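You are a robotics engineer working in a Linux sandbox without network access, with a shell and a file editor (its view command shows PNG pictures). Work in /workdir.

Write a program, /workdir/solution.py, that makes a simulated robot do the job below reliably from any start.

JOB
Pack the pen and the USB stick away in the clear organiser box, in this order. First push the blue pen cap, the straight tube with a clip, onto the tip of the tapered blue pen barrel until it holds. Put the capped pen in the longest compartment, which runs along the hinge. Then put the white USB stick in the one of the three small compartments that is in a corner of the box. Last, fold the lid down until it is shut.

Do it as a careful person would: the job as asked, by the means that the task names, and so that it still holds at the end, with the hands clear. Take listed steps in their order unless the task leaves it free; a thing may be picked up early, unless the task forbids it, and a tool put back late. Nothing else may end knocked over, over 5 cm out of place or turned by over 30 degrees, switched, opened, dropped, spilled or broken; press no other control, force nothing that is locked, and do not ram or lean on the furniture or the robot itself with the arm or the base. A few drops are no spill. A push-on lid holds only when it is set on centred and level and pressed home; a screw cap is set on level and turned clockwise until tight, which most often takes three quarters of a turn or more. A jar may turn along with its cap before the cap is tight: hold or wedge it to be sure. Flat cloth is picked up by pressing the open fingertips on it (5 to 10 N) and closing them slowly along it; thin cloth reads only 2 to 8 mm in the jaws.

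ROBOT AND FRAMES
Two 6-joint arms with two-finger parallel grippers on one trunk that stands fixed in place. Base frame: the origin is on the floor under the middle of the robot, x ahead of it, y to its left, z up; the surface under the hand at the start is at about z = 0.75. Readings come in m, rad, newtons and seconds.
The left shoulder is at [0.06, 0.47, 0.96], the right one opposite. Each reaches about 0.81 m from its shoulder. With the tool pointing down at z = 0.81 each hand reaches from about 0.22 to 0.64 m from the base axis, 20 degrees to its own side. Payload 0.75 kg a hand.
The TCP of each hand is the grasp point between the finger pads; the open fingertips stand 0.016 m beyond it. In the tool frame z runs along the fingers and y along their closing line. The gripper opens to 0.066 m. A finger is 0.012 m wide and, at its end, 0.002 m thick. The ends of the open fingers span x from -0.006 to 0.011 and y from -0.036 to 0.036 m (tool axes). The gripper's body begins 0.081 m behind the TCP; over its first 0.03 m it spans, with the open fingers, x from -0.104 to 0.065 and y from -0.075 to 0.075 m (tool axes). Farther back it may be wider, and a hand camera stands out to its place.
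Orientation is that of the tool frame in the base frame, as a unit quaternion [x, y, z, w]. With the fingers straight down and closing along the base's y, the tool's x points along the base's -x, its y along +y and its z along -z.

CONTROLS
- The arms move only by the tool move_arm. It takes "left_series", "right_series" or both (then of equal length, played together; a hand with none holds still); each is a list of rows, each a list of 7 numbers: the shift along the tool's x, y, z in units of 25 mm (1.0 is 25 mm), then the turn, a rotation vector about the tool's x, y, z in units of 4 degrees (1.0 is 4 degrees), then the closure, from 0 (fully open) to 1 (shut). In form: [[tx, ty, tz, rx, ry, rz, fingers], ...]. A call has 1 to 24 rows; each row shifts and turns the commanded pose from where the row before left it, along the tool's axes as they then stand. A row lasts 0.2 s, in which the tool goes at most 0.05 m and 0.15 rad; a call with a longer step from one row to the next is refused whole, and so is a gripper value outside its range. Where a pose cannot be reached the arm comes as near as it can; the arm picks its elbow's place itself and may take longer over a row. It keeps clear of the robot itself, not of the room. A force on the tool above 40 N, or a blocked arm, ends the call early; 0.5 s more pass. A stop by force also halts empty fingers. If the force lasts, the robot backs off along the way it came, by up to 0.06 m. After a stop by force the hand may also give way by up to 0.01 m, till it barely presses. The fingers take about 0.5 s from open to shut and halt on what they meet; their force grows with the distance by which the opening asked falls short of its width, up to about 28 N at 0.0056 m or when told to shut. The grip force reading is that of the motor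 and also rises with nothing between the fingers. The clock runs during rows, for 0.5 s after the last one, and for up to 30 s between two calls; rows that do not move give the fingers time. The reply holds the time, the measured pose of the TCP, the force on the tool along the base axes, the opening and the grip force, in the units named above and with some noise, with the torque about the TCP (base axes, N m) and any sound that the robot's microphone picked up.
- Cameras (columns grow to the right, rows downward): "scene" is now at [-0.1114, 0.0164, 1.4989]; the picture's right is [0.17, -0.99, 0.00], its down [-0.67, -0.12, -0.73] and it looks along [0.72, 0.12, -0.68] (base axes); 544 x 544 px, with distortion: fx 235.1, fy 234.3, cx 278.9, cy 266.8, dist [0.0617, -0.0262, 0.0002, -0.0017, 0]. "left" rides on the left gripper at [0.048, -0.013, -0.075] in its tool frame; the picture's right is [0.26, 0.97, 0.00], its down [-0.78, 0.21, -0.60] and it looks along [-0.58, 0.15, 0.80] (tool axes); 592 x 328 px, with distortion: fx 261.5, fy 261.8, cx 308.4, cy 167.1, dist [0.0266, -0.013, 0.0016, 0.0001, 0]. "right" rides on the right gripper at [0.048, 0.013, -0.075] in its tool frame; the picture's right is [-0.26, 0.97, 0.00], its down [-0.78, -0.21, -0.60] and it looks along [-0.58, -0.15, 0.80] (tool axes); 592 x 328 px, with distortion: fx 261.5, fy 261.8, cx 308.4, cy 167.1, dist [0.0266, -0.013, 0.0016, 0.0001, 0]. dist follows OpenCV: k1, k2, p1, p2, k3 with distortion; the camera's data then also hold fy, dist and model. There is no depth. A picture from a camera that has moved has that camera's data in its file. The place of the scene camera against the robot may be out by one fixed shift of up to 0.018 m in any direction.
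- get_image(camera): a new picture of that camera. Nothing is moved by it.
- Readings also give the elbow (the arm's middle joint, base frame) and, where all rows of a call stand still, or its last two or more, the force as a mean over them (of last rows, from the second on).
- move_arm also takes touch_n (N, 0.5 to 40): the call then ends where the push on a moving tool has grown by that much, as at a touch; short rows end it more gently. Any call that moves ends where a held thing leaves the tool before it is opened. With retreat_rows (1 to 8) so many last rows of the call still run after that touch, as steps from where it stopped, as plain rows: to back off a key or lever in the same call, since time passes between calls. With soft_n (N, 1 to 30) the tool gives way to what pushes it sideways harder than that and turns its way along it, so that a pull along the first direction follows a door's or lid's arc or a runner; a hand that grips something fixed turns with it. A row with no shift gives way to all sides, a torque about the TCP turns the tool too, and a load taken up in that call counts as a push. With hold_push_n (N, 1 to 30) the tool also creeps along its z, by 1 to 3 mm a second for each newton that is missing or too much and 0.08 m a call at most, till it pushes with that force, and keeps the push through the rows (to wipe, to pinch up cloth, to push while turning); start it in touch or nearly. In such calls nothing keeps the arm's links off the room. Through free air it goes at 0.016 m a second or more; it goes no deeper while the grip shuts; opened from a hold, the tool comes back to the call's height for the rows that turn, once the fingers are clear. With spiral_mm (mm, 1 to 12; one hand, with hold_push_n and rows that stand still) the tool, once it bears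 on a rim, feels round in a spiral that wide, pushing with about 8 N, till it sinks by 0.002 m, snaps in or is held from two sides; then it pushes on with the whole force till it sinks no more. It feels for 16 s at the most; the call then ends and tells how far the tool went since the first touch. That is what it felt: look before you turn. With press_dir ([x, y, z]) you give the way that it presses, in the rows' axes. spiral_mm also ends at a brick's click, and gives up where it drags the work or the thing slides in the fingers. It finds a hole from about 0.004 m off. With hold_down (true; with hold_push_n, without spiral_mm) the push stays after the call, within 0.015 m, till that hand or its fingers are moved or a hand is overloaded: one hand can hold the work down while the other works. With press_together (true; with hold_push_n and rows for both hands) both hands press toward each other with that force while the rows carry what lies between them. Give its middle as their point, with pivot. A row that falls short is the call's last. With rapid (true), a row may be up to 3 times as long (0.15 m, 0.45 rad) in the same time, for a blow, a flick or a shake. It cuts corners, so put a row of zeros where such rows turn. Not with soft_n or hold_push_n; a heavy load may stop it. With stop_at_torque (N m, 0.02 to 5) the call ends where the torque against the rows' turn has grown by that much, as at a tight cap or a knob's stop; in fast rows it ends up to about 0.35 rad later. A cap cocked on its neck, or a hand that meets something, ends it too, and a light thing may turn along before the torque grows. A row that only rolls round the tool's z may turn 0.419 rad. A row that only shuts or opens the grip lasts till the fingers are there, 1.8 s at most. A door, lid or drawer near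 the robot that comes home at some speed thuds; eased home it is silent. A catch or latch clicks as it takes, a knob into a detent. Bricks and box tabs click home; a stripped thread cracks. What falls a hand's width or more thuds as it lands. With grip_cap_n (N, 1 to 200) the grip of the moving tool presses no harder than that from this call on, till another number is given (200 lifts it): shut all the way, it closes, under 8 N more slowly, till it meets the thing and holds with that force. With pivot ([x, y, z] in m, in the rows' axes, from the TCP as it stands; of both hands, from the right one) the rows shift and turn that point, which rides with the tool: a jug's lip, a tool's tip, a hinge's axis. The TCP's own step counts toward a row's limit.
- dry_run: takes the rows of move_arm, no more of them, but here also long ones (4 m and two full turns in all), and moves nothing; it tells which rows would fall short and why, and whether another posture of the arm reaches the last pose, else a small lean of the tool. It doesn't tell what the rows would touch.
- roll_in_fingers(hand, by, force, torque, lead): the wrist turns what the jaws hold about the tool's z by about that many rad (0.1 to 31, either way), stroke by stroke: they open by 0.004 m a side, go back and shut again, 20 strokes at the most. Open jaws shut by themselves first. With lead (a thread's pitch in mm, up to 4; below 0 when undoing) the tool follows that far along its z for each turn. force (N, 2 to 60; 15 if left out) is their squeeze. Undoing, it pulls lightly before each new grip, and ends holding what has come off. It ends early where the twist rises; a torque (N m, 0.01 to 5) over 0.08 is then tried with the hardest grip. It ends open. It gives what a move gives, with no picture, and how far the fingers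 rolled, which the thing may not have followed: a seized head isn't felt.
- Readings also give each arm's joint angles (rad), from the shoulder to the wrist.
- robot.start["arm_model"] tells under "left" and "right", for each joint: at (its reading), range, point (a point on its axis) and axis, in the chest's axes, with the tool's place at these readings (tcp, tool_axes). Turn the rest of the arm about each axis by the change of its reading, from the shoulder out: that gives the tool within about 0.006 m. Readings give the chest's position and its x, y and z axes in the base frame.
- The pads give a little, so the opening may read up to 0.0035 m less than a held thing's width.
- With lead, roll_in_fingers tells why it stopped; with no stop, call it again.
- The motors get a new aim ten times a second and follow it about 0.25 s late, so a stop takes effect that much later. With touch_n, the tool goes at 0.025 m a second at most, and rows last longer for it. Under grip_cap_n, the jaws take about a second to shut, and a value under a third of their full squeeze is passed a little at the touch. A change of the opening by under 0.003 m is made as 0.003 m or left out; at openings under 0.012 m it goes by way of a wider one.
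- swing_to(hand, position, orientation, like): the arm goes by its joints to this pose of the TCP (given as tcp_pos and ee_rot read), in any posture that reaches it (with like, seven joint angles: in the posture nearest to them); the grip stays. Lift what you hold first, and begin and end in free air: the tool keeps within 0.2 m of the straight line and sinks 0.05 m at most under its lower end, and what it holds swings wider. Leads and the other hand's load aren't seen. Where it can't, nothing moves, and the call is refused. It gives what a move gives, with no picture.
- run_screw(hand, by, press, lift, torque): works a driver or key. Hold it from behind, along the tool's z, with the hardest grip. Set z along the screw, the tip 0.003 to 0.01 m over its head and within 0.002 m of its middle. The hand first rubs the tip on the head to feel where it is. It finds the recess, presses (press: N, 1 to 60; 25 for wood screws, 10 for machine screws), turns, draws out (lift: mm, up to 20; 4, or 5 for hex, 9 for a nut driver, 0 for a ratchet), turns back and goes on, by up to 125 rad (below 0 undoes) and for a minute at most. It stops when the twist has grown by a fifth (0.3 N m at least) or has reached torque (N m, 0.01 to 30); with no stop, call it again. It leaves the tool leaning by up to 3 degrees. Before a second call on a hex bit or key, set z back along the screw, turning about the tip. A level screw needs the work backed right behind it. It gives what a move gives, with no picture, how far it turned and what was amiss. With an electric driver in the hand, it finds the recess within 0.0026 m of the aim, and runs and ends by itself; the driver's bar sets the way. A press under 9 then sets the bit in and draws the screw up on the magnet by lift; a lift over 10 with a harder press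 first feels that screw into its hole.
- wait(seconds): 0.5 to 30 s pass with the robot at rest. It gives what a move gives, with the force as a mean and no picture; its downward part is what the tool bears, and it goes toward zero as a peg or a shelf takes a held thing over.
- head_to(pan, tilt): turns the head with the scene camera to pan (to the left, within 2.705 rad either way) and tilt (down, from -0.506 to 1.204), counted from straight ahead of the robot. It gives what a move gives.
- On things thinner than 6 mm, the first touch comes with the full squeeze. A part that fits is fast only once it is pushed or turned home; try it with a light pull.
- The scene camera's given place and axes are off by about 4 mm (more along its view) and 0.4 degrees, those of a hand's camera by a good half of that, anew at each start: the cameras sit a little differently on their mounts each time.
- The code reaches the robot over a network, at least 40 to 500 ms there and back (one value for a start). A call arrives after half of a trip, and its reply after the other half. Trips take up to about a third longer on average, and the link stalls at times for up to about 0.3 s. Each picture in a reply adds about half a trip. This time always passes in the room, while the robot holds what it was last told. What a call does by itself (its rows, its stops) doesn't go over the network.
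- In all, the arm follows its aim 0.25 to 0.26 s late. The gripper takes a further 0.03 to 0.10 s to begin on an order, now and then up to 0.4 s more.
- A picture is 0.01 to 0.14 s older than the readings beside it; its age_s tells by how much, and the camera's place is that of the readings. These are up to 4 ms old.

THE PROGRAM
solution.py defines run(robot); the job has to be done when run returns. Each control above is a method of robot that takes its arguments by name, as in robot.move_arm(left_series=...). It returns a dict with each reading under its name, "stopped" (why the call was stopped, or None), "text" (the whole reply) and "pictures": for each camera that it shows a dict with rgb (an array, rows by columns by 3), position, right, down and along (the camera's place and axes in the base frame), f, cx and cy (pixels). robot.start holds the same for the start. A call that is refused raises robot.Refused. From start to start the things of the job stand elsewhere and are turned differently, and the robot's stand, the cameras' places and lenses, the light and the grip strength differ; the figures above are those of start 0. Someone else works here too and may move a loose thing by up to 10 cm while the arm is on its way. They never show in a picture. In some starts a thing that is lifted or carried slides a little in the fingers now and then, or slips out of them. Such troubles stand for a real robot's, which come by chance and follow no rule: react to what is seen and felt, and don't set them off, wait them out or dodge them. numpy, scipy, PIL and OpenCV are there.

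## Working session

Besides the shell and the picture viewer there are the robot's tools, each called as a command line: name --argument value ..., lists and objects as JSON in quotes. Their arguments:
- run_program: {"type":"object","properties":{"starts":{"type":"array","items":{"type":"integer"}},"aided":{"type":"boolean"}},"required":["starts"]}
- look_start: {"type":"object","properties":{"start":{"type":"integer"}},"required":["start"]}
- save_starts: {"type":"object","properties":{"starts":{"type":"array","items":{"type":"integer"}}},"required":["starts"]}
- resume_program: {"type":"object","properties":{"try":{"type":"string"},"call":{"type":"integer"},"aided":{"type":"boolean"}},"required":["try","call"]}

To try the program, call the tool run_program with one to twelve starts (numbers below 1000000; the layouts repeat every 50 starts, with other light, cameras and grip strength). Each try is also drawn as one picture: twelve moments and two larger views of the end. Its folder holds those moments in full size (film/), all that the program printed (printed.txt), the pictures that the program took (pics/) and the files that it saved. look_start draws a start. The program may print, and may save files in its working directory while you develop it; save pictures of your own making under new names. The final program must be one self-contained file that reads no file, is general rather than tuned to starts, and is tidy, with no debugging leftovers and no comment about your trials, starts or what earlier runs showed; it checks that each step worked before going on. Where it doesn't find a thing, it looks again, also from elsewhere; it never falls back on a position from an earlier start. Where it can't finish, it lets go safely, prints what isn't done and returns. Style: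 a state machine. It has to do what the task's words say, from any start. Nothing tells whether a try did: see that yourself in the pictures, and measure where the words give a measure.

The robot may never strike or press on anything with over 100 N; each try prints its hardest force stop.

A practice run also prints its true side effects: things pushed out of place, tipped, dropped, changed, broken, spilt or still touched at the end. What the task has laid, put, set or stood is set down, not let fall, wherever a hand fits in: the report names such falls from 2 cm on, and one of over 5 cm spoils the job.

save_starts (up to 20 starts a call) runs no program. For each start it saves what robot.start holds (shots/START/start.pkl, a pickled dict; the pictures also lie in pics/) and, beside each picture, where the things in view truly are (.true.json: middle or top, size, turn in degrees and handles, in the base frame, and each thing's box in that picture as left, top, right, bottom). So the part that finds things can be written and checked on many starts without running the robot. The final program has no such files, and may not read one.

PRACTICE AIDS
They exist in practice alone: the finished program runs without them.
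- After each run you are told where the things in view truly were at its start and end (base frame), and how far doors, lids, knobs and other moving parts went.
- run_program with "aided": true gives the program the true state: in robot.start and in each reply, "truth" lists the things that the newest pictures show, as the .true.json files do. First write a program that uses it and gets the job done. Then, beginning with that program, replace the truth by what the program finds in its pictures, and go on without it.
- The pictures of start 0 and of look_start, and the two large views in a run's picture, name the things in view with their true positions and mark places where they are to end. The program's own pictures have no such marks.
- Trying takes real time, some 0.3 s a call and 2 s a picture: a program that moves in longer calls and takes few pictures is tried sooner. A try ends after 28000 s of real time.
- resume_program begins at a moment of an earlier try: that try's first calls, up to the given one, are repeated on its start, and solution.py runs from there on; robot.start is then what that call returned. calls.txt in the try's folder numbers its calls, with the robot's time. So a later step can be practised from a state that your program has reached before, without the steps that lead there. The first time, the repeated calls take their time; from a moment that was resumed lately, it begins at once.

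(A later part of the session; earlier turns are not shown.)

```bash
cd /workdir; ls; wc -l src/*.py; cat src/a_base.py src/b_box.py
```

```text
__pycache__
boxm.pkl
e.py
ea.py
err0.py
fit1.pkl
fit1.py
fit2.pkl
fit2.py
fit3.py
geo.py
ik1.py
kin.py
lib0.py
log9.pkl
mk.sh
mont.py
off.py
pics
rec.py
replay.py
runs
shots
solution.py
src
st1.py
start0
t1.py
t2.py
t3.py
t4.py
t5.py
t6.py
t7.py
t8.py
tab.py
v
  172 src/a_base.py
  159 src/b_box.py
  156 src/c_pieces.py
  290 src/d_rig.py
  110 src/e_plan.py
  534 src/f_job.py
 1421 total
"""Cap the pen, pack it and the USB stick in the organiser box, and shut the lid.

Lengths are in metres. A pose is a 4 x 4 matrix in the base frame. "As read" is what the motors
report; every other pose is corrected by a calibration made on the box at the start of the job.
"""
import contextlib
import enum
import itertools
import math

import cv2
import numpy as np
from scipy import ndimage
from scipy.optimize import least_squares
from scipy.spatial.transform import Rotation

TABLE = 0.75
UP = np.array([0.0, 0.0, 1.0])


class Setback(Exception):
    """A step did not work; the state machine decides how to go on."""


# ---------------------------------------------------------------- geometry

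def turn(vector):
    return cv2.Rodrigues(np.asarray(vector, float))[0]


def turn_vector(matrix):
    return Rotation.from_matrix(matrix).as_rotvec()


def unit(vector):
    vector = np.asarray(vector, float)
    return vector / np.linalg.norm(vector, axis=-1, keepdims=True)


def spin(axis, degrees):
    return turn(np.eye(3)["xyz".index(axis)] * math.radians(degrees))


def frame(position=(0, 0, 0), rotation=np.eye(3)):
    pose = np.eye(4)
    pose[:3, :3], pose[:3, 3] = rotation, position
    return pose


def flat_frame(x, y, yaw):
    return frame((x, y, TABLE), turn(UP * yaw))


def carry(pose, points):
    return np.asarray(points, float) @ pose[:3, :3].T + pose[:3, 3]


def shifted(pose, shift):
    return frame(pose[:3, 3] + shift, pose[:3, :3])


def gap(a, b):
    """Shift and turn, along the base axes, that take pose a to pose b."""
    return np.r_[b[:3, 3] - a[:3, 3], turn_vector(b[:3, :3] @ a[:3, :3].T)]


def bearing(direction):
    return math.degrees(math.atan2(direction[1], direction[0]))


def hand_pose(position, heading, roll=0.0, pitch=0.0):
    """Fingers down and tool x at the heading, then rolled about tool x and pitched about tool y."""
    return frame(position, spin("z", heading) @ spin("x", 180 + roll) @ spin("y", pitch))


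def backed(hand, distance):
    return hand @ frame((0, 0, -distance))


def between(a, b, part):
    change = part * gap(a, b)
    return frame(a[:3, 3] + change[:3], turn(change[3:]) @ a[:3, :3])


class Chain:
    """The kinematics of one arm."""

    def __init__(self, model, chest):
        self.used = [j for j, (low, high) in enumerate(model["range"]) if high > low]
        self.zero = np.array(model["at"])[self.used]
        self.low, self.high = np.array(model["range"])[self.used].T
        self.axes = unit(np.array(model["axis"])[self.used])
        self.points = np.array(model["point"])[self.used] + chest
        axes = Rotation.from_matrix(np.transpose(model["tool_axes"])).as_matrix()
        self.tool = frame(np.add(model["tcp"], chest), axes)

    def links(self, q):
        moved = [np.eye(4)]
        for axis, point, angle in zip(self.axes, self.points, q - self.zero):
            rotation = turn(axis * angle)
            moved.append(moved[-1] @ frame(point - rotation @ point, rotation))
        return moved

    def pose(self, q):
        return self.links(q)[-1] @ self.tool

    def jacobian(self, q, point):
        links = self.links(q)
        axes = [link[:3, :3] @ axis for link, axis in zip(links, self.axes)]
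        points = [carry(link, on_axis) for link, on_axis in zip(links, self.points)]
        return np.vstack([np.cross(axes, point - points).T, np.transpose(axes)])

    def solve(self, goal, q):
        """The joint angles near q that give the pose, or None."""
        for _ in range(40):
            pose = self.pose(q)
            miss = gap(pose, goal)
            if np.abs(miss).max() < 1e-6:
                return q
            jac = self.jacobian(q, pose[:3, 3])
            step = np.linalg.solve(jac.T @ jac + 1e-6 * np.eye(6), jac.T @ miss)
            q = q + step * min(1.0, 0.3 / np.abs(step).max())
        return None


# ---------------------------------------------------------------- pictures

class View:
    """A picture with the pose of its camera (x right, y down, z along the view)."""

    def __init__(self, picture, arm=None):
        self.arm = arm
        self.rgb = np.asarray(picture["rgb"], np.float32)
        self.lens = np.array([[picture["f"], 0, picture["cx"]],
                              [0, picture.get("fy", picture["f"]), picture["cy"]], [0, 0, 1]])
        self.dist = np.array(picture.get("dist", np.zeros(5)), float)
        axes = np.transpose([picture["right"], picture["down"], picture["along"]])
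        self.as_read = frame(picture["position"], Rotation.from_matrix(axes).as_matrix())
        self.pose = self.as_read

    def pixels(self, local):
        depth = np.maximum(local[..., 2], 1e-3)
        x, y = local[..., 0] / depth, local[..., 1] / depth
        k1, k2, p1, p2, k3 = self.dist
        r2 = np.minimum(x * x + y * y, 2.5)
        scale = 1 + r2 * (k1 + r2 * (k2 + r2 * k3))
        plane = np.stack([x * scale + 2 * p1 * x * y + p2 * (r2 + 2 * x * x),
                          y * scale + 2 * p2 * x * y + p1 * (r2 + 2 * y * y)], -1)
        return plane * self.lens.diagonal()[:2] + self.lens[:2, 2]

    def project(self, points, pose=None):
        pose = self.pose if pose is None else pose
        return self.pixels((np.asarray(points) - pose[:3, 3]) @ pose[:3, :3])

    def rays(self, pixels):
        plane = cv2.undistortPoints(np.array(pixels, float).reshape(-1, 1, 2), self.lens, self.dist)
        return unit(np.c_[plane[:, 0], np.ones(len(plane))] @ self.pose[:3, :3].T)

    def on_level(self, pixels, height):
        rays = self.rays(pixels)
        return self.pose[:3, 3] + rays * ((height - self.pose[2, 3]) / rays[:, 2:])

    def ridges(self):
        """How much thin lines stand out brighter than their surroundings."""
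        blue = cv2.GaussianBlur(self.rgb[..., 2], (0, 0), 0.7)
        ground = cv2.morphologyEx(blue, cv2.MORPH_OPEN, cv2.getStructuringElement(cv2.MORPH_ELLIPSE, (7, 7)))
        return np.minimum((blue - ground) / (ground + 0.5 * blue.mean()), 0.2)


def sample(image, pixels, outside=0.0):
    return ndimage.map_coordinates(image, [pixels[..., 1], pixels[..., 0]], order=1, cval=outside)


# ---------------------------------------------------------------- the box
# Its frame: origin on the table under its middle, x toward the hinge, y along the hinge.

BOX_HALF = np.array([0.098, 0.1705])
RIM = 0.054
HINGE = np.array([0.104, 0.0, 0.053])
FLOOR = 0.002
LID_LENGTH = 0.2
LID_DEPTH = 0.013
LONG_COMPARTMENT = np.array([[-0.001, -0.1675], [0.095, 0.0635]])
CORNER_COMPARTMENT = np.array([[-0.089, -0.167], [-0.003, -0.085]])


def lid_frame(box, angle):
    """Origin on the hinge, x out of the lid's outer face, z toward its free edge."""
    return box @ frame(HINGE, spin("y", angle - 90))


def box_lines():
    """Points on the box's bright lines, their directions, and how well each line marks a place."""
    straight = [((-0.095, -0.15), (-0.095, 0.15), 0.3), ((0.099, -0.15), (0.099, 0.15), 0.0),
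                ((-0.07, 0.17), (0.08, 0.17), 0.3), ((-0.07, -0.17), (0.08, -0.17), 0.3),
                ((-0.0025, -0.16), (-0.0025, 0.06), 1.0), ((-0.08, 0.0656), (0.085, 0.0656), 1.0),
                ((-0.08, -0.0836), (-0.01, -0.0836), 1.0), ((-0.08, -0.0038), (-0.01, -0.0038), 1.0)]
    rows = []
    for a, b, trust in straight:
        for point in np.linspace(a, b, round(math.dist(a, b) / 0.008)):
            rows.append([*point, RIM, *unit(np.subtract(b, a)), 0, trust])
    for x in (-0.0607, 0.0655):
        for y in (-0.135, 0.135):
            for angle in np.arange(12) * math.pi / 6:
                c, s = math.cos(angle), math.sin(angle)
                rows.append([x + 0.0136 * c, y + 0.0136 * s, 0.003, -s, c, 0, 1.0])
    rows = np.array(rows)
    return rows[:, :3], rows[:, 3:6], rows[:, 6]


BOX_POINTS, BOX_DIRECTIONS, BOX_TRUST = box_lines()


class BoxMatch:
    """The bright lines of a picture that lie within reach (pixels) of where the box's should be."""

    def __init__(self, view, box, reach):
        self.view = view
        pixels = view.project(carry(box, BOX_POINTS))
        along = unit(view.project(carry(box, BOX_POINTS + 1e-3 * BOX_DIRECTIONS)) - pixels)
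        across = along[:, ::-1] * [-1, 1]
        steps = np.arange(-reach, reach + 0.01, 0.25)
        line, ridges = pixels[:, None] + steps[:, None] * across[:, None], view.ridges()
        strength = np.mean([sample(ridges, line + k * along[:, None]) for k in (-1, 0, 1)], 0)
        best = (strength * np.exp(-0.5 * (steps / reach) ** 2)).argmax(1)
        found = (strength.max(1) > 0.035) & (best > 0) & (best < len(steps) - 1) & (BOX_TRUST > 0)
        self.points, self.weighted = BOX_POINTS[found], (across * BOX_TRUST[:, None])[found]
        self.pixels = (pixels + steps[best, None] * across)[found]

    def misses(self, box, camera):
        return ((self.view.project(carry(box, self.points), camera) - self.pixels) * self.weighted).sum(1)

    def support(self, box):
        """How many of the matched points agree with this pose of the box."""
        misses = self.misses(box, self.view.pose) / np.linalg.norm(self.weighted, axis=1)
        return int((np.abs(misses) < 0.8).sum())


def robust_fit(misses, start):
    return least_squares(misses, start, loss="soft_l1", f_scale=0.5, x_scale="jac", max_nfev=30).x


def find_box(view):
    """The box's x, y and yaw from a picture of the whole table, and how many points support it."""
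    cell, half = 0.003, 66
    xs, ys = np.arange(0.1, 0.9, cell), np.arange(-0.55, 0.55, cell)
    grid = np.stack([*np.meshgrid(xs, ys, indexing="ij"), np.full((len(xs), len(ys)), TABLE + RIM)], -1)
    plan = sample(np.minimum(view.ridges(), 0.08), view.project(grid)).astype(np.float32)
    best = (-np.inf, None)
    for yaw in np.radians(np.arange(-60, 61, 2)):
        cells = np.round(BOX_POINTS[BOX_POINTS[:, 2] == RIM] @ turn(UP * yaw).T / cell).astype(int) + half
        lines = np.zeros((2 * half + 1,) * 2, np.float32)
        lines[cells[:, 0], cells[:, 1]] = 1
        pattern = cv2.GaussianBlur(lines, (0, 0), 1.2) - cv2.GaussianBlur(lines, (0, 0), 5)
        _, score, _, (j, i) = cv2.minMaxLoc(cv2.matchTemplate(plan, pattern, cv2.TM_CCORR))
        if score > best[0]:
            best = (score, np.array([xs[i + half], ys[j + half], yaw]))
    return refit_box(view, best[1])


def refit_box(view, place):
    for reach in (3, 2):
        match, start = BoxMatch(view, flat_frame(*place), reach), place
        place = robust_fit(lambda p: np.r_[match.misses(flat_frame(*p), view.pose), (p - start) * 10], start)
    return place, match.support(flat_frame(*place))


def aim_at_box(view, box, spread):
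    """Correct a hand picture's camera pose, wrong by up to spread degrees, till the box fits."""
    ridges = cv2.GaussianBlur(np.minimum(view.ridges(), 0.12), (0, 0), 2.0)
    ridges -= cv2.GaussianBlur(ridges, (0, 0), 8.0)
    fine, coarse = np.arange(-spread, spread + 0.1, 0.75), np.arange(-spread, spread + 0.1, 2.0)
    turns = np.radians(np.stack(np.meshgrid(fine, fine, coarse), -1).reshape(-1, 3))
    turns = Rotation.from_rotvec(turns).as_matrix()
    local = carry(np.linalg.inv(view.pose) @ box, BOX_POINTS)
    scores = np.concatenate([sample(ridges, view.pixels(local @ part)).sum(1) for part in np.array_split(turns, 8)])
    start = view.pose @ frame(rotation=turns[scores.argmax()])
    change = np.zeros(6)
    view.pose = start
    for reach in (7, 5, 3):
        match = BoxMatch(view, box, reach)
        change = robust_fit(lambda c: np.r_[match.misses(box, start @ frame(c[:3], turn(c[3:]))), c * 30], change)
        view.pose = start @ frame(change[:3], turn(change[3:]))
    return match



def lid_scores(views, box, angles):
    """How well the lid's outline, at each of the angles, lies on the pictures' bright lines."""
    outline = [[0.004, y, z] for y in (-0.168, 0.168) for z in np.arange(0.05, 0.19, 0.008)]
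    outline += [[0.004, y, LID_LENGTH - 0.003] for y in np.arange(-0.15, 0.151, 0.008)]
    points = np.array([carry(lid_frame(box, angle), outline) for angle in angles])
    return np.mean([sample(cv2.GaussianBlur(np.minimum(view.ridges(), 0.12), (0, 0), 1.5), view.project(points)).mean(1)
                    for view in views], 0)


def block(pose, low, high):
    return np.linalg.inv(pose @ frame(np.add(low, high) / 2)), np.subtract(high, low) / 2


class Room:
    """The box, its lid and the robot's stand, as blocks to keep clear of."""

    WALLS = [(-0.098, -0.17, -0.092, 0.17), (0.096, -0.17, 0.101, 0.17), (-0.098, -0.1715, 0.1, -0.167),
             (-0.098, 0.167, 0.1, 0.1715), (-0.0035, -0.17, -0.001, 0.066), (-0.095, 0.0645, 0.1, 0.0667),
             (-0.095, -0.085, -0.002, -0.0825), (-0.095, -0.005, -0.002, -0.0027)]

    def __init__(self, place, lid):
        self.place, self.box, self.lid = place, flat_frame(*place), lid
        hinged = lid_frame(self.box, lid)
        stand = block(np.eye(4), (-0.4, -0.7, 0.0), (0.165, 0.7, 0.83))
        panel = block(hinged, (-0.002, -0.171, 0.0), (LID_DEPTH, 0.171, LID_LENGTH))
        latch = block(hinged, (-0.02, -0.035, LID_LENGTH - 0.005), (LID_DEPTH, 0.035, LID_LENGTH + 0.015))
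        walls = [block(self.box, (x0, y0, 0), (x1, y1, RIM + 0.001)) for x0, y0, x1, y1 in self.WALLS]
        self.inverses, self.halves = map(np.array, zip(stand, panel, latch, *walls))
        self.hulls = [stand, panel, block(self.box, (*-BOX_HALF, 0), (*BOX_HALF, RIM))]

    def clearance(self, points):
        local = points @ self.inverses[:, :3, :3].swapaxes(1, 2) + self.inverses[:, None, :3, 3]
        beyond = np.abs(local) - self.halves[:, None]
        return (np.linalg.norm(np.maximum(beyond, 0), axis=-1) + np.minimum(beyond.max(-1), 0)).min()

    def hides(self, eye, points):
        """Which of the points lie in or behind the box, the lid or the stand."""
        hidden = np.zeros(points.shape[:-1], bool)
        for inverse, half in self.hulls:
            start = carry(inverse, eye)
            ray = carry(inverse, points) - start + 1e-9
            a, b = (-half - 0.006 - start) / ray, (half + 0.006 - start) / ray
            hidden |= np.maximum(np.minimum(a, b).max(-1), 0) < np.minimum(np.maximum(a, b).min(-1), 1)
        return hidden
```

```bash
cd /workdir; cat src/c_pieces.py
```

```text
# ---------------------------------------------------------------- the loose pieces
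# A piece's frame: origin in its middle, x toward its head (the cap's mouth, the barrel's tip,
# the stick's plug, the pen's barrel), z up as it lies.

WOOD = np.array([130.0, 105.0, 80.0])


def blueness(rgb):
    return np.clip(((rgb[..., 2] - rgb[..., :2].max(-1)) / (rgb[..., 2] + 12) - 0.08) / 0.36, 0, 1)


def coolness(rgb):
    """A laxer test for blue, for pieces that are only a few pixels wide."""
    return np.clip(0.45 + 3 * (rgb[..., 2] - rgb[..., 0]) / (rgb[..., 2] + rgb[..., 0] + 10), 0, 1)


def whiteness(rgb):
    return np.clip(np.minimum(rgb[..., 1:].min(-1) - 0.6 * rgb[..., 0], rgb[..., 1] - 80) / 50, 0, 1)


class Piece:
    """A kind of loose thing. Its profile lists x and half width, in mm, of its blue or white parts."""

    def __init__(self, name, tint, profiles, length, height, grip_at):
        self.name, self.tint, self.length, self.height, self.grip_at = name, tint, length, height, grip_at
        self.profiles = [np.array(profile) / 1000 for profile in profiles]
        self.span = np.array([self.profiles[0][0, 0], self.profiles[-1][-1, 0]])
        self.width = 2 * np.interp(grip_at, *np.vstack(self.profiles).T)
        self.girth = 2 * np.interp(np.linspace(*self.span), *np.vstack(self.profiles).T).mean()
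        self.is_round = tint is blueness

    def body(self):
        """Points on the piece's surface, for keeping it clear of other things."""
        return np.array([[x, y * self.width / 2, z * self.height / 2] for x in np.linspace(-0.5, 0.5, 12) * self.length
                         for y, z in ((1, 0), (-1, 0), (0, 1), (0, -1))])

    def outline(self, eye):
        """Points on the edge of the coloured parts as seen from the eye, and their outward directions."""
        near = unit(eye * [0, 1, 1]) if self.is_round else UP * np.sign(eye[2])
        along = np.array([1.0, 0, 0])
        side, rows = np.cross(near, along), []
        for profile in self.profiles:
            for x in np.arange(profile[0, 0] + 0.001, profile[-1, 0], 0.002):
                rows += [[x * along + way * np.interp(x, *profile.T) * side, way * side] for way in (-1, 1)]
            for (x, radius), way in ((profile[0], -1), (profile[-1], 1)):
                rows += [[x * along + radius * (math.sin(a) * side + math.cos(a) * near * self.is_round), way * along]
                         for a in np.linspace(-0.9, 0.9, 10)]
        return np.moveaxis(rows, 1, 0)


CAP = Piece("pen cap", blueness, [[(-20.8, 5.8), (-16, 6.3), (-10, 6.6), (27.2, 6.6)]], 0.062, 0.0136, -0.004)
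BARREL = Piece("pen barrel", blueness, [[(-33.5, 3.3), (-26, 4.7), (-18, 5.4), (-10, 5.8), (2, 5.8), (11.9, 5.6),
                                         (12.1, 4.4), (21, 4.3)]], 0.076, 0.012, -0.004)
PEN = Piece("capped pen", blueness, [[(-45.8, 5.8), (-41, 6.3), (-35, 6.6), (2.2, 6.6)],
                                     [(6.1, 5.6), (16, 5.8), (28, 5.8), (36, 5.4), (44, 4.7), (51.5, 3.3)]],
            0.112, 0.0136, -0.008)
STICK = Piece("USB stick", whiteness, [[(-30.5, 4), (-28, 8.5), (-24, 11.3), (-19, 12), (9, 12), (14, 11.3),
                                        (18, 8.5), (20.5, 4)]], 0.061, 0.011, -0.003)
CAP_IN_PEN = frame((-0.025, 0, 0))
BARREL_IN_PEN = frame((0.018, 0, 0), spin("z", 180))


def balanced(view, points):
    """The picture with its light evened out, so that the bare table at the points has its usual colour."""
    pixels = view.project(points)
    colours = np.stack([sample(view.rgb[..., c], pixels) for c in range(3)], -1)
    wooden = colours[colours[:, 0] > 1.1 * colours[:, 2] + 4]
    return view.rgb * (WOOD / np.median(wooden, 0) if len(wooden) > 20 else 1)


def table_grid(low, high, cell):
    xs, ys = np.arange(low[0], high[0], cell), np.arange(low[1], high[1], cell)
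    return np.stack([*np.meshgrid(xs, ys, indexing="ij"), np.full((len(xs), len(ys)), TABLE + 0.007)], -1)


class Patch:
    """A patch of a piece's colour on the table."""

    def __init__(self, points, cell):
        self.axis = np.linalg.eigh(np.cov(points.T))[1][:, -1]
        low, high = np.percentile((points - points.mean(0)) @ self.axis, [0.3, 99.7])
        self.centre = points.mean(0) + self.axis * (low + high) / 2
        self.length = high - low + cell
        self.girth = len(points) * cell ** 2 / self.length

    def misfit(self, piece):
        """Under 1 where the patch has the size of the piece."""
        return math.hypot((self.length - np.ptp(piece.span)) / 0.006, (self.girth / piece.girth - 1) / 0.2)


def find_patches(view, piece, low, high, room):
    """The patches of the piece's colour between two corners on the table."""
    cell = 0.0006 if view.arm else 0.0015
    grid = table_grid(low, high, cell)
    rgb = balanced(view, grid[::8, ::8].reshape(-1, 3))
    tint = coolness if piece.is_round and not view.arm else piece.tint
    mask = sample(tint(cv2.GaussianBlur(rgb, (0, 0), 0.6)), view.project(grid)) > 0.45
    if tint is not blueness:
        mask[mask] = ~room.hides(view.pose[:3, 3], grid[mask])
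    operation, radius = (cv2.MORPH_CLOSE, 0.0035) if piece.is_round else (cv2.MORPH_OPEN, 0.0075)
    disc = cv2.getStructuringElement(cv2.MORPH_ELLIPSE, (round(radius / cell) * 2 + 1,) * 2)
    labels, _ = ndimage.label(cv2.morphologyEx(mask.astype(np.uint8), operation, disc))
    patches = []
    for label, part in enumerate(ndimage.find_objects(labels), 1):
        points = grid[part][labels[part] == label]
        if 0.3 < len(points) * cell ** 2 / (np.ptp(piece.span) * piece.girth) < 3:
            patches.append(Patch(points, cell))
    return patches


def lying_pose(view, piece, patch):
    """The piece's pose. Of the patch's two ends, one has more bare metal beyond it than the other."""
    stubs = piece.length / 2 + piece.span * [1, -1]
    beyond = patch.length / 2 + np.linspace(stubs.min() + 0.002, stubs.max() - 0.001, 8)
    rgb = balanced(view, table_grid(patch.centre - 0.06, patch.centre + 0.06, 0.004).reshape(-1, 3))
    warmth = (rgb[..., 0] - rgb[..., 2]) / (rgb[..., 0] + rgb[..., 2] + 20)
    wood = [np.mean([sample(warmth, view.project(patch.centre + way * beyond[:, None] * patch.axis + side))
                     for side in np.outer([-0.001, 0, 0.001], np.cross(UP, patch.axis))]) for way in (1, -1)]
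    head = patch.axis * (1 if (wood[0] < wood[1]) == (stubs[1] > stubs[0]) else -1)
    middle = patch.centre - head * piece.span.mean()
    return frame((*middle[:2], TABLE + piece.height / 2), spin("z", bearing(head)))


class OutlineMatch:
    """The edges in a picture that lie within reach (pixels) of the outline of a piece at this pose."""

    def __init__(self, view, piece, pose, reach, search=0):
        self.view = view
        rgb = cv2.GaussianBlur(view.rgb, (0, 0), 0.8)
        tint = piece.tint(rgb if piece.is_round else rgb * 190 / np.percentile(rgb[:200, 250:370], 90, (0, 1)))
        points, outward = piece.outline(carry(np.linalg.inv(pose), view.pose[:3, 3]))
        pixels = view.project(carry(pose, points))
        along = unit(view.project(carry(pose, points + [0.001, 0, 0])) - pixels)
        across = along[:, ::-1] * [-1, 1]
        across *= np.sign(((view.project(carry(pose, points + 0.001 * outward)) - pixels) * across).sum(1))[:, None]
        normals = np.where(outward[:, :1] == 0, across, along * outward[:, :1])

        def edge(places):
            return np.nan_to_num(sample(tint, places - 1.5 * normals, np.nan) - sample(tint, places + 1.5 * normals, np.nan))

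        shifts = np.mgrid[-search:search + 1:2, -search:search + 1:2].reshape(2, -1).T
        fits = np.maximum(edge(pixels + shifts[:, None]), 0).sum(1)
        pixels = pixels + shifts[(fits * np.exp(-(shifts ** 2).sum(1) / (2.5 * search + 1) ** 2)).argmax()]
        steps = np.arange(-reach, reach + 0.01, 0.5)
        strength = edge(pixels + steps[:, None, None] * normals)
        best = (strength * np.exp(-0.3 * (steps[:, None] / reach) ** 2)).argmax(0)
        found = (strength.max(0) > 0.3) & (best > 0) & (best < len(steps) - 1)
        self.points, self.normals = points[found], normals[found]
        self.pixels = (pixels + steps[best, None] * normals)[found]

    def misses(self, pose):
        return ((self.view.project(carry(pose, self.points)) - self.pixels) * self.normals).sum(1)

    def support(self, pose):
        return int((np.abs(self.misses(pose)) < 1.5).sum())
```

```bash
cd /workdir; cat src/d_rig.py src/e_plan.py
```

```text
# ---------------------------------------------------------------- the robot

FULL_OPENING = 0.066
TIP = 0.016
FINGER_CORNERS = np.array([[0.008, -0.0335, TIP], [0.008, 0.0335, TIP]])
# Joint friction: how far the aim must lead each joint (rad) to turn it backward, and forward.
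LEAD = np.array([[-4, -35, -10, -6, -4, -6], [5, -2, 5, 4, 9, 9]]) * 1e-3
STIFFNESS = np.array([200, 300, 300, 100, 100, 50])  # N m per rad
# Likely size of an arm's errors: joint offsets, shift of its base, shift and turn of its camera.
ARM_DOUBT = np.r_[[0.012] * 3, [0.05] * 3, [0.004] * 3, [0.002] * 3, [0.004] * 3]
SCENE_DOUBT = np.r_[[0.012] * 3, [0.007] * 3]


def hand_body():
    """Points on the gripper's rail, camera, bracket and wrist."""
    parts = [((-0.025, -0.075, -0.111), (0.025, 0.075, -0.081)), ((0.025, -0.035, -0.111), (0.065, 0.035, -0.07)),
             ((-0.122, -0.022, -0.15), (-0.025, 0.022, -0.085)), ((-0.045, -0.045, -0.23), (0.06, 0.045, -0.111))]
    return np.vstack([list(itertools.product(*(np.linspace(a, b, 2 + int((b - a) / 0.03)) for a, b in zip(*part))))
                      for part in parts])


BODY = hand_body()
FINGER = np.array([[x * min(0.006 + 0.38 * up, 0.027), y * min(0.002 + 0.48 * up, 0.03), TIP - up]
                   for up in np.r_[np.arange(0, 0.066, 0.003), 0.075, 0.09]
                   for x, y in ((-1, 0), (1, 0), (-1, 1), (0, 1), (1, 1))])


def hand_points(opening, piece=None, grip=None):
    """Points on the hand, and on what it holds, in the tool frame."""
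    finger = FINGER + [0, opening / 2, 0]
    return np.vstack([finger, finger * [1, -1, 1], BODY, *([carry(grip, piece.body())] if piece else [])])


class Arm:
    """What is known of one arm: its readings, its calibration and the aim its motors were given."""

    def __init__(self, name, start):
        self.name, self.side = name, 1 if name == "left" else -1
        self.chain = Chain(start["arm_model"][name], start["chest position"])
        self.mount = np.linalg.inv(self.chain.tool) @ View(start["pictures"][name]).as_read
        self.error = np.zeros(len(ARM_DOUBT))
        self.lead = LEAD.copy()
        self.closure, self.load = 0.0, np.zeros(6)
        self.held = self.grip = None
        self.read(start)
        self.aim_at(self.q, known=False)

    def read(self, reply):
        turned = Rotation.from_quat(reply[self.name + "_ee_rot"]).as_matrix()
        angles = np.array(reply[self.name + "_joint angles"])[self.chain.used]
        exact = self.chain.solve(frame(reply[self.name + "_tcp_pos"], turned), angles)
        self.q = exact if exact is not None and np.abs(exact - angles).max() < 0.01 else angles
        self.opening = reply[self.name + "_opening"]
        self.squeeze = reply[self.name + "_grip_force"]
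        self.force = np.array(reply[self.name + "_ft_force"])

    def aim_at(self, q, known):
        self.aim, self.aim_known, self.way = q, known, np.zeros(6)

    @property
    def pose(self):
        return self.pose_at(self.q, self.error)

    @property
    def points(self):
        return hand_points(self.opening, self.held, self.grip)

    def still_holds(self):
        if self.held and not -0.005 < self.opening - self.held.width < 0.005:
            self.held = None
        return self.held is not None

    def pose_at(self, q, error):
        return shifted(self.chain.pose(q + error[:6]), error[6:9])

    def mount_with(self, error):
        return shifted(self.mount, error[9:12]) @ frame(rotation=turn(error[12:]))

    def joints_for(self, pose, near=None):
        """The joint readings at which the hand truly has this pose, or None."""
        reach = pose[:3, 3] - self.error[6:9] - 0.2 * pose[:3, 2] - self.chain.points[1]
        if np.linalg.norm(reach) > 0.601:
            return None
        if near is None:
            waist = self.chain.zero[0] + self.chain.axes[0, 2] * math.radians(
                bearing(reach) - bearing(self.chain.tool[:3, 3] - self.chain.points[0]))
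            seed = np.array([waist, 0.3, 1.6, 0.0, 1.2, 0.0])
            seed[5] = self.chain.axes[5] @ self.chain.tool[:3, 2] * turn_vector(
                self.chain.pose(seed)[:3, :3].T @ pose[:3, :3])[2]
        else:
            seed = near + self.error[:6]
        q = self.chain.solve(shifted(pose, -self.error[6:9]), seed)
        if q is None:
            return None
        if near is None and q[4] < 0:
            q = q * [1, 1, 1, 1, -1, 1] + [0, 0, 0, math.pi, 0, math.pi]
        q = q - self.error[:6]
        if near is None:
            q = (q + math.pi) % math.tau - math.pi
        in_range = np.all(q > self.chain.low + 0.05) and np.all(q < self.chain.high - 0.05)
        return q if in_range and q[2] > 0.3 and q[4] > 0.2 else None

    def path_through(self, poses, near=None):
        """The joint readings for each of the poses in turn, or None."""
        path = []
        for pose in poses:
            near = self.joints_for(pose, near)
            if near is None:
                return None
            path.append(near)
        return path

    def rows(self, path):
        """The rows that take the joints along the path, leading each by its friction."""
        rows, anchor, self.way = [], self.q, np.zeros(6)
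        for q in path:
            moves = np.abs(q - anchor) > 0.001
            self.way, anchor = np.where(moves, np.sign(q - anchor), self.way), np.where(moves, q, anchor)
            aim = q + self.load + self.lead.mean(0) + self.way * np.diff(self.lead, axis=0)[0] / 2
            step = np.linalg.inv(self.chain.pose(self.aim)) @ self.chain.pose(aim)
            rows.append([*(step[:3, 3] / 0.025).tolist(), *(np.degrees(turn_vector(step[:3, :3])) / 4).tolist(),
                         self.closure])
            self.aim = aim
        return rows

    def learn_friction(self):
        for row, sign in enumerate((-1, 1)):
            seen = np.clip(self.aim - self.q, LEAD[row] - 0.014, LEAD[row] + 0.014)
            self.lead[row] = np.where(self.way == sign, seen, self.lead[row])
        self.lead[1] = np.maximum(self.lead[1], self.lead[0] + 0.002)


class Rig:
    """Moves the arms by their true poses and takes pictures with true camera poses."""

    def __init__(self, robot):
        self.robot = robot
        self.left, self.right = self.arms = [Arm(name, robot.start) for name in ("left", "right")]
        self.scene_error = np.zeros(6)
        self.sounds = []

    def take(self, reply):
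        for arm in self.arms:
            arm.read(reply)
        self.sounds += [line for line in reply["text"].splitlines() if line.startswith("heard")]
        return reply["stopped"]

    def heard(self, sound):
        return any(sound in line for line in self.sounds)

    def play(self, paths, free=True, **options):
        series = {arm.name + "_series": arm.rows(path) for arm, path in paths.items()}
        for first in range(0, len(next(iter(series.values()))), 24):
            try:
                stopped = self.take(self.robot.move_arm(
                    **{name: rows[first:first + 24] for name, rows in series.items()}, **options))
            except self.robot.Refused as refusal:
                stopped = str(refusal)
            if stopped:
                for arm in paths:
                    arm.aim_at(arm.q, known=False)
                raise Setback(f"the move was stopped: {stopped}")
        if free:
            for arm in paths:
                arm.learn_friction()

    def renew_aim(self, arm):
        """Give the motors an absolute aim, from which the rows count again. Only in free air."""
        q = arm.q + LEAD.mean(0)
        pose = arm.chain.pose(q)
        try:
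            self.take(self.robot.swing_to(hand=arm.name, position=pose[:3, 3].tolist(),
                                          orientation=Rotation.from_matrix(pose[:3, :3]).as_quat().tolist()))
        except self.robot.Refused:
            return
        arm.aim_at(q, known=True)
        arm.lead = LEAD.copy()

    def travel(self, routes):
        """Go through free air along routes of joint readings."""
        for arm in routes:
            if not arm.aim_known:
                self.renew_aim(arm)
        marks = {}
        for arm, route in routes.items():
            poses = [arm.chain.pose(q) for q in route]
            marks[arm] = np.cumsum([0] + [rows_for(a, b, 0.025) + 1e-6 for a, b in zip(poses, poses[1:])])
        parts = np.linspace(0, 1, math.ceil(max(mark[-1] for mark in marks.values())) + 1)[1:]
        self.play({arm: np.transpose([np.interp(parts * marks[arm][-1], marks[arm], joint) for joint in route.T])
                   for arm, route in routes.items()})

    def line(self, goals, step=0.02, within=None, free=True):
        """Go straight; with within, go on correcting till the hands are that near their goals."""
        count = math.ceil(max(1, *(rows_for(arm.pose, pose, step) for arm, pose in goals.items())))
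        parts = np.linspace(0, 1, count + 1)[1:]
        paths = {arm: arm.path_through([between(arm.pose, pose, part) for part in parts], arm.q)
                 for arm, pose in goals.items()}
        if None in paths.values():
            raise Setback("a straight move is out of reach")
        self.play(paths, free)
        for _ in range((5 if free else 2) if within else 0):
            off = [arm for arm, pose in goals.items() if rows_for(arm.pose, pose, within, 12 * within) > 1]
            if not off:
                break
            self.play({arm: paths[arm][-1:] for arm in off}, free)

    def press(self, goals, point, forces):
        """Hold the hands at their goals and have each push with its force at the point."""
        paths = {arm: arm.path_through([pose] * 2, arm.q) for arm, pose in goals.items()}
        if None in paths.values():
            raise Setback("the place to press is out of reach")
        try:
            for arm in goals:
                arm.load = arm.chain.jacobian(arm.q, point)[:3].T @ forces[arm] / STIFFNESS
            self.play(paths, free=False)
        finally:
            for arm in goals:
                arm.load = np.zeros(6)

    def fingers(self, arm, opening):
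        """Set the opening while the arm's aim stays as it is."""
        arm.closure = float(np.clip(1 - opening / FULL_OPENING, 0, 1))
        self.take(self.robot.move_arm(**{arm.name + "_series": [[0] * 6 + [arm.closure]] * 2}))

    def look(self, arm=None):
        """A picture from the arm's hand camera, or else from the scene camera."""
        name = arm.name if arm else "scene"
        view = View(self.robot.get_image(camera=name)["pictures"][name], arm)
        if arm:
            exact = arm.chain.solve(view.as_read @ np.linalg.inv(arm.mount), arm.q)
            view.q = arm.q if exact is None else exact
            view.hand = arm.pose_at(view.q, arm.error)
        view.pose = camera_pose(view, arm.error if arm else self.scene_error)
        return view

    def calibrate(self, views, place):
        """Fit the errors of both arms and of the scene camera, and the box's place, to the pictures."""
        size = len(ARM_DOUBT)
        doubt = np.r_[ARM_DOUBT, ARM_DOUBT, SCENE_DOUBT]
        corners = {arm: [finger_corners(view) for view in views if view.arm is arm] for arm in self.arms}

        def split(x):
            return {self.left: x[:size], self.right: x[size:2 * size], None: x[2 * size:-3]}

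        def misses(x):
            errors, box = split(x), flat_frame(*x[-3:])
            parts = [0.5 * match.misses(box, camera_pose(match.view, errors[match.view.arm])) for match in matches]
            for match in {match.view.arm: match for match in matches if match.view.arm}.values():
                arm = match.view.arm
                seen = np.median(corners[arm], 0)
                parts.append((match.view.project(FINGER_CORNERS, arm.mount_with(errors[arm])) - seen).ravel())
            return np.concatenate([*parts, 0.5 * x[:-3] / doubt])

        x = np.r_[self.left.error, self.right.error, self.scene_error, place]
        for reach in (3, 2):
            matches = [BoxMatch(view, flat_frame(*x[-3:]), reach) for view in views]
            x = robust_fit(misses, x)
            for view in views:
                view.pose = camera_pose(view, split(x)[view.arm])
        self.left.error, self.right.error, self.scene_error = split(x).values()
        return x[-3:], [match.support(flat_frame(*x[-3:])) for match in matches]


def rows_for(a, b, shift, angle=0.1):
    change = gap(a, b)
    return max(np.linalg.norm(change[:3]) / shift, np.linalg.norm(change[3:]) / angle)


def camera_pose(view, error):
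    if view.arm:
        return view.arm.pose_at(view.q, error) @ view.arm.mount_with(error)
    return frame(view.as_read[:3, 3] + error[:3], turn(error[3:]) @ view.as_read[:3, :3])


def finger_corners(view):
    """The pixels of the outer corners of the open fingertips, which tie the camera to the fingers."""
    arm, found = view.arm, []
    bright = cv2.GaussianBlur(view.rgb.max(2), (0, 0), 0.6)
    for corner, pixel in zip(FINGER_CORNERS, view.project(FINGER_CORNERS, arm.mount)):
        near_finger = corner[1] * arm.side < 0
        outward = (0.8 * arm.side, -0.6) if near_finger else (-0.05 * arm.side, -1)
        x, y = pixel.astype(int) - 20
        patch = cv2.resize(bright[y:y + 41, x:x + 41], None, fx=4, fy=4, interpolation=cv2.INTER_CUBIC)
        labels, _ = ndimage.label(patch < np.percentile(patch, [5, 60]).mean())
        finger = np.argwhere(labels == np.bincount(labels[labels > 0]).argmax())[:, ::-1]
        reach = finger @ outward
        found.append((finger[reach > reach.max() - 1.5].mean(0) + 0.5) / 4 - 0.5 + (x, y))
    return found


# ---------------------------------------------------------------- choosing poses and routes

PLAY = 0.014  # how much wider than a piece the fingers are opened to take it
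LET_GO = 0.007  # and to let go of it in a compartment


def parked(arm):
    """Joint readings that keep the hand high at its own side; the wrist's roll stays as it is."""
    return np.r_[arm.joints_for(hand_pose((0.27, 0.3 * arm.side, 1.05), 180))[:5], arm.q[5]]


def route(room, arm, end):
    """Joint readings from where the arm is to the end, bent toward the parked pose as far as needed."""
    parts = np.linspace(0, 1, 41)[:, None]
    straight = arm.q + parts * (end - arm.q)
    bend = np.minimum(1, 1.3 * np.sin(math.pi * parts)) * (parked(arm) - straight) * [1, 1, 1, 1, 1, 0]
    points, best = arm.points, None
    for share in (0, 0.1, 0.2, 0.35, 0.6, 1):
        path = straight + share * bend
        clouds = [carry(arm.pose_at(q, arm.error), points) for q in path]
        rooms = np.array([(room.clearance(cloud), cloud[:, 2].min() - TABLE - 0.012) for cloud in clouds])
        margin = (rooms.min(0) - np.minimum(np.minimum(rooms[0], rooms[-1]) - 0.002, 0.018)).min()
        if best is None or margin > best[0]:
            best = (margin, path)
        if margin >= 0:
            break
    return best[1]


def first_feasible(room, arm, options, points, least):
    """Of (cost, poses) options, the cheapest whose poses are in reach and have that much clearance."""
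    for cost, poses in sorted(options, key=lambda option: option[0]):
        if all(room.clearance(carry(pose, points)) >= least for pose in poses) and arm.path_through(poses):
            return poses
    return None


def aimed(arm, hand, target, direction, distance):
    """The hand, shifted till its camera has the target at that direction and distance."""
    return shifted(hand, target - carry(hand @ arm.mount, unit(direction) * distance))


def plan_look(room, arm, target, distance=0.2):
    """A pose from which the hand's camera looks down on the target between the open fingers."""
    options, now = [], bearing(arm.pose[:3, 0])
    for heading, roll, pitch, far in itertools.product(range(0, 360, 20), range(-39, 40, 13), (-7, 8, 23, 38, 53), (0, 0.05)):
        hand = aimed(arm, hand_pose((0, 0, 0), heading, roll, pitch), target, (0, -0.235, 1), distance + far)
        eye = carry(hand, arm.mount[:3, 3])
        slant = math.degrees(math.acos(unit(eye - target)[2]))
        if slant < 32:
            hidden = room.hides(eye, target + np.array([[0.03, 0, 0], [-0.03, 0, 0], [0, 0.03, 0], [0, -0.03, 0]])).sum()
            options.append((slant + 10 * hidden + 200 * far + abs((heading - now + 180) % 360 - 180) / 30, [hand]))
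    poses = first_feasible(room, arm, options, hand_points(FULL_OPENING), 0.015)
    return None if poses is None else poses[0]


def plan_take(room, arm, piece, lying, turns):
    """The hand's poses above a lying piece and on it, with tool x at one of the turns from its head."""
    options, spot = [], carry(lying, (piece.grip_at, 0, 0))
    points = hand_points(piece.width + PLAY)
    for turned, roll, pitch in itertools.product(turns, (0, -7, 7), range(-30, 31, 10)):
        hand = hand_pose(spot, bearing(lying[:3, 0]) + turned, roll, pitch)
        hand = backed(hand, (TABLE + 0.0003 - carry(hand, points)[:, 2].min()) / -hand[2, 2])
        above = hand @ frame((max(0.0, piece.length / 2 - 0.022), 0, -0.065))
        tight = max(0.0, 0.012 - room.clearance(carry(hand, points)))
        if room.clearance(carry(above, hand_points(FULL_OPENING))) > 0.004:
            options.append((2 * abs(roll) + abs(pitch) + 0.3 * pitch + 3000 * tight, [above, backed(hand, 0.025), hand]))
    return first_feasible(room, arm, options, points, 0.0)


def lowered(hand, points, height):
    return shifted(hand, UP * (height - carry(hand, points)[:, 2].min()))


def plan_stow(room, arm, piece, grip, compartment):
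    """The cost, and the hand's poses from above the rim down to where it lets go in the compartment."""
    points, options = hand_points(piece.width + LET_GO, piece, grip), []
    low, high = compartment
    if piece.is_round:
        turns = itertools.product((90, -90), (0, -6, 6), range(-30, 31, 5))
        places = itertools.product(np.arange(low[0] + 0.04, high[0] - 0.015, 0.004),
                                   np.linspace(low[1] + 0.068, high[1] - 0.068, 4))
    else:
        turns = itertools.product((90, -90), range(-20, 21, 5), (0, -5, 5))
        places = compartment.mean(0) + list(itertools.product((-0.003, 0, 0.003), (-0.004, 0, 0.004)))
    for (heading, tilt, roll), place in itertools.product(turns, places):
        lying = room.box @ frame((*place, 0), spin("z", heading) @ spin("y", tilt) @ spin("x", roll))
        hand = lowered(lying @ np.linalg.inv(grip), points, TABLE + FLOOR + 0.003)
        above = backed(hand, (RIM + 0.015) / -hand[2, 2])
        if np.linalg.norm(backed(above, 0.2)[:3, 3] - arm.chain.points[1]) < 0.605:
            tight = max(0.0, 0.008 - room.clearance(carry(hand, points)))
            options.append((3000 * tight + 0.5 * abs(tilt) + 0.1 * abs(roll), [above, between(above, hand, 0.5), hand]))
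    poses = first_feasible(room, arm, options, points, -0.002)
    return None if poses is None else (next(cost for cost, option in options if option is poses), poses)


def plan_fold(room, arm):
    """Poses that straddle the lid's free edge beside the latch and lead it down to just over the rim."""
    angles = np.linspace(room.lid, 10, max(2, round(room.lid / 3)))
    for y, steep, way in itertools.product((0.1, 0.125), (35, 42, 50), (1, -1)):
        poses = []
        for angle in angles:
            lean = np.interp(angle, (10, 86), (60, steep))
            edge = carry(lid_frame(room.box, angle), (LID_DEPTH / 2, y * arm.side, LID_LENGTH))
            poses.append(backed(hand_pose(edge, bearing(room.box[:3, 0]) + 90 * way, way * lean), TIP - 0.024))
        poses = [backed(poses[0], 0.055), *poses, backed(poses[-1], 0.05)]
        if arm.path_through(poses):
            return poses
    return None
```

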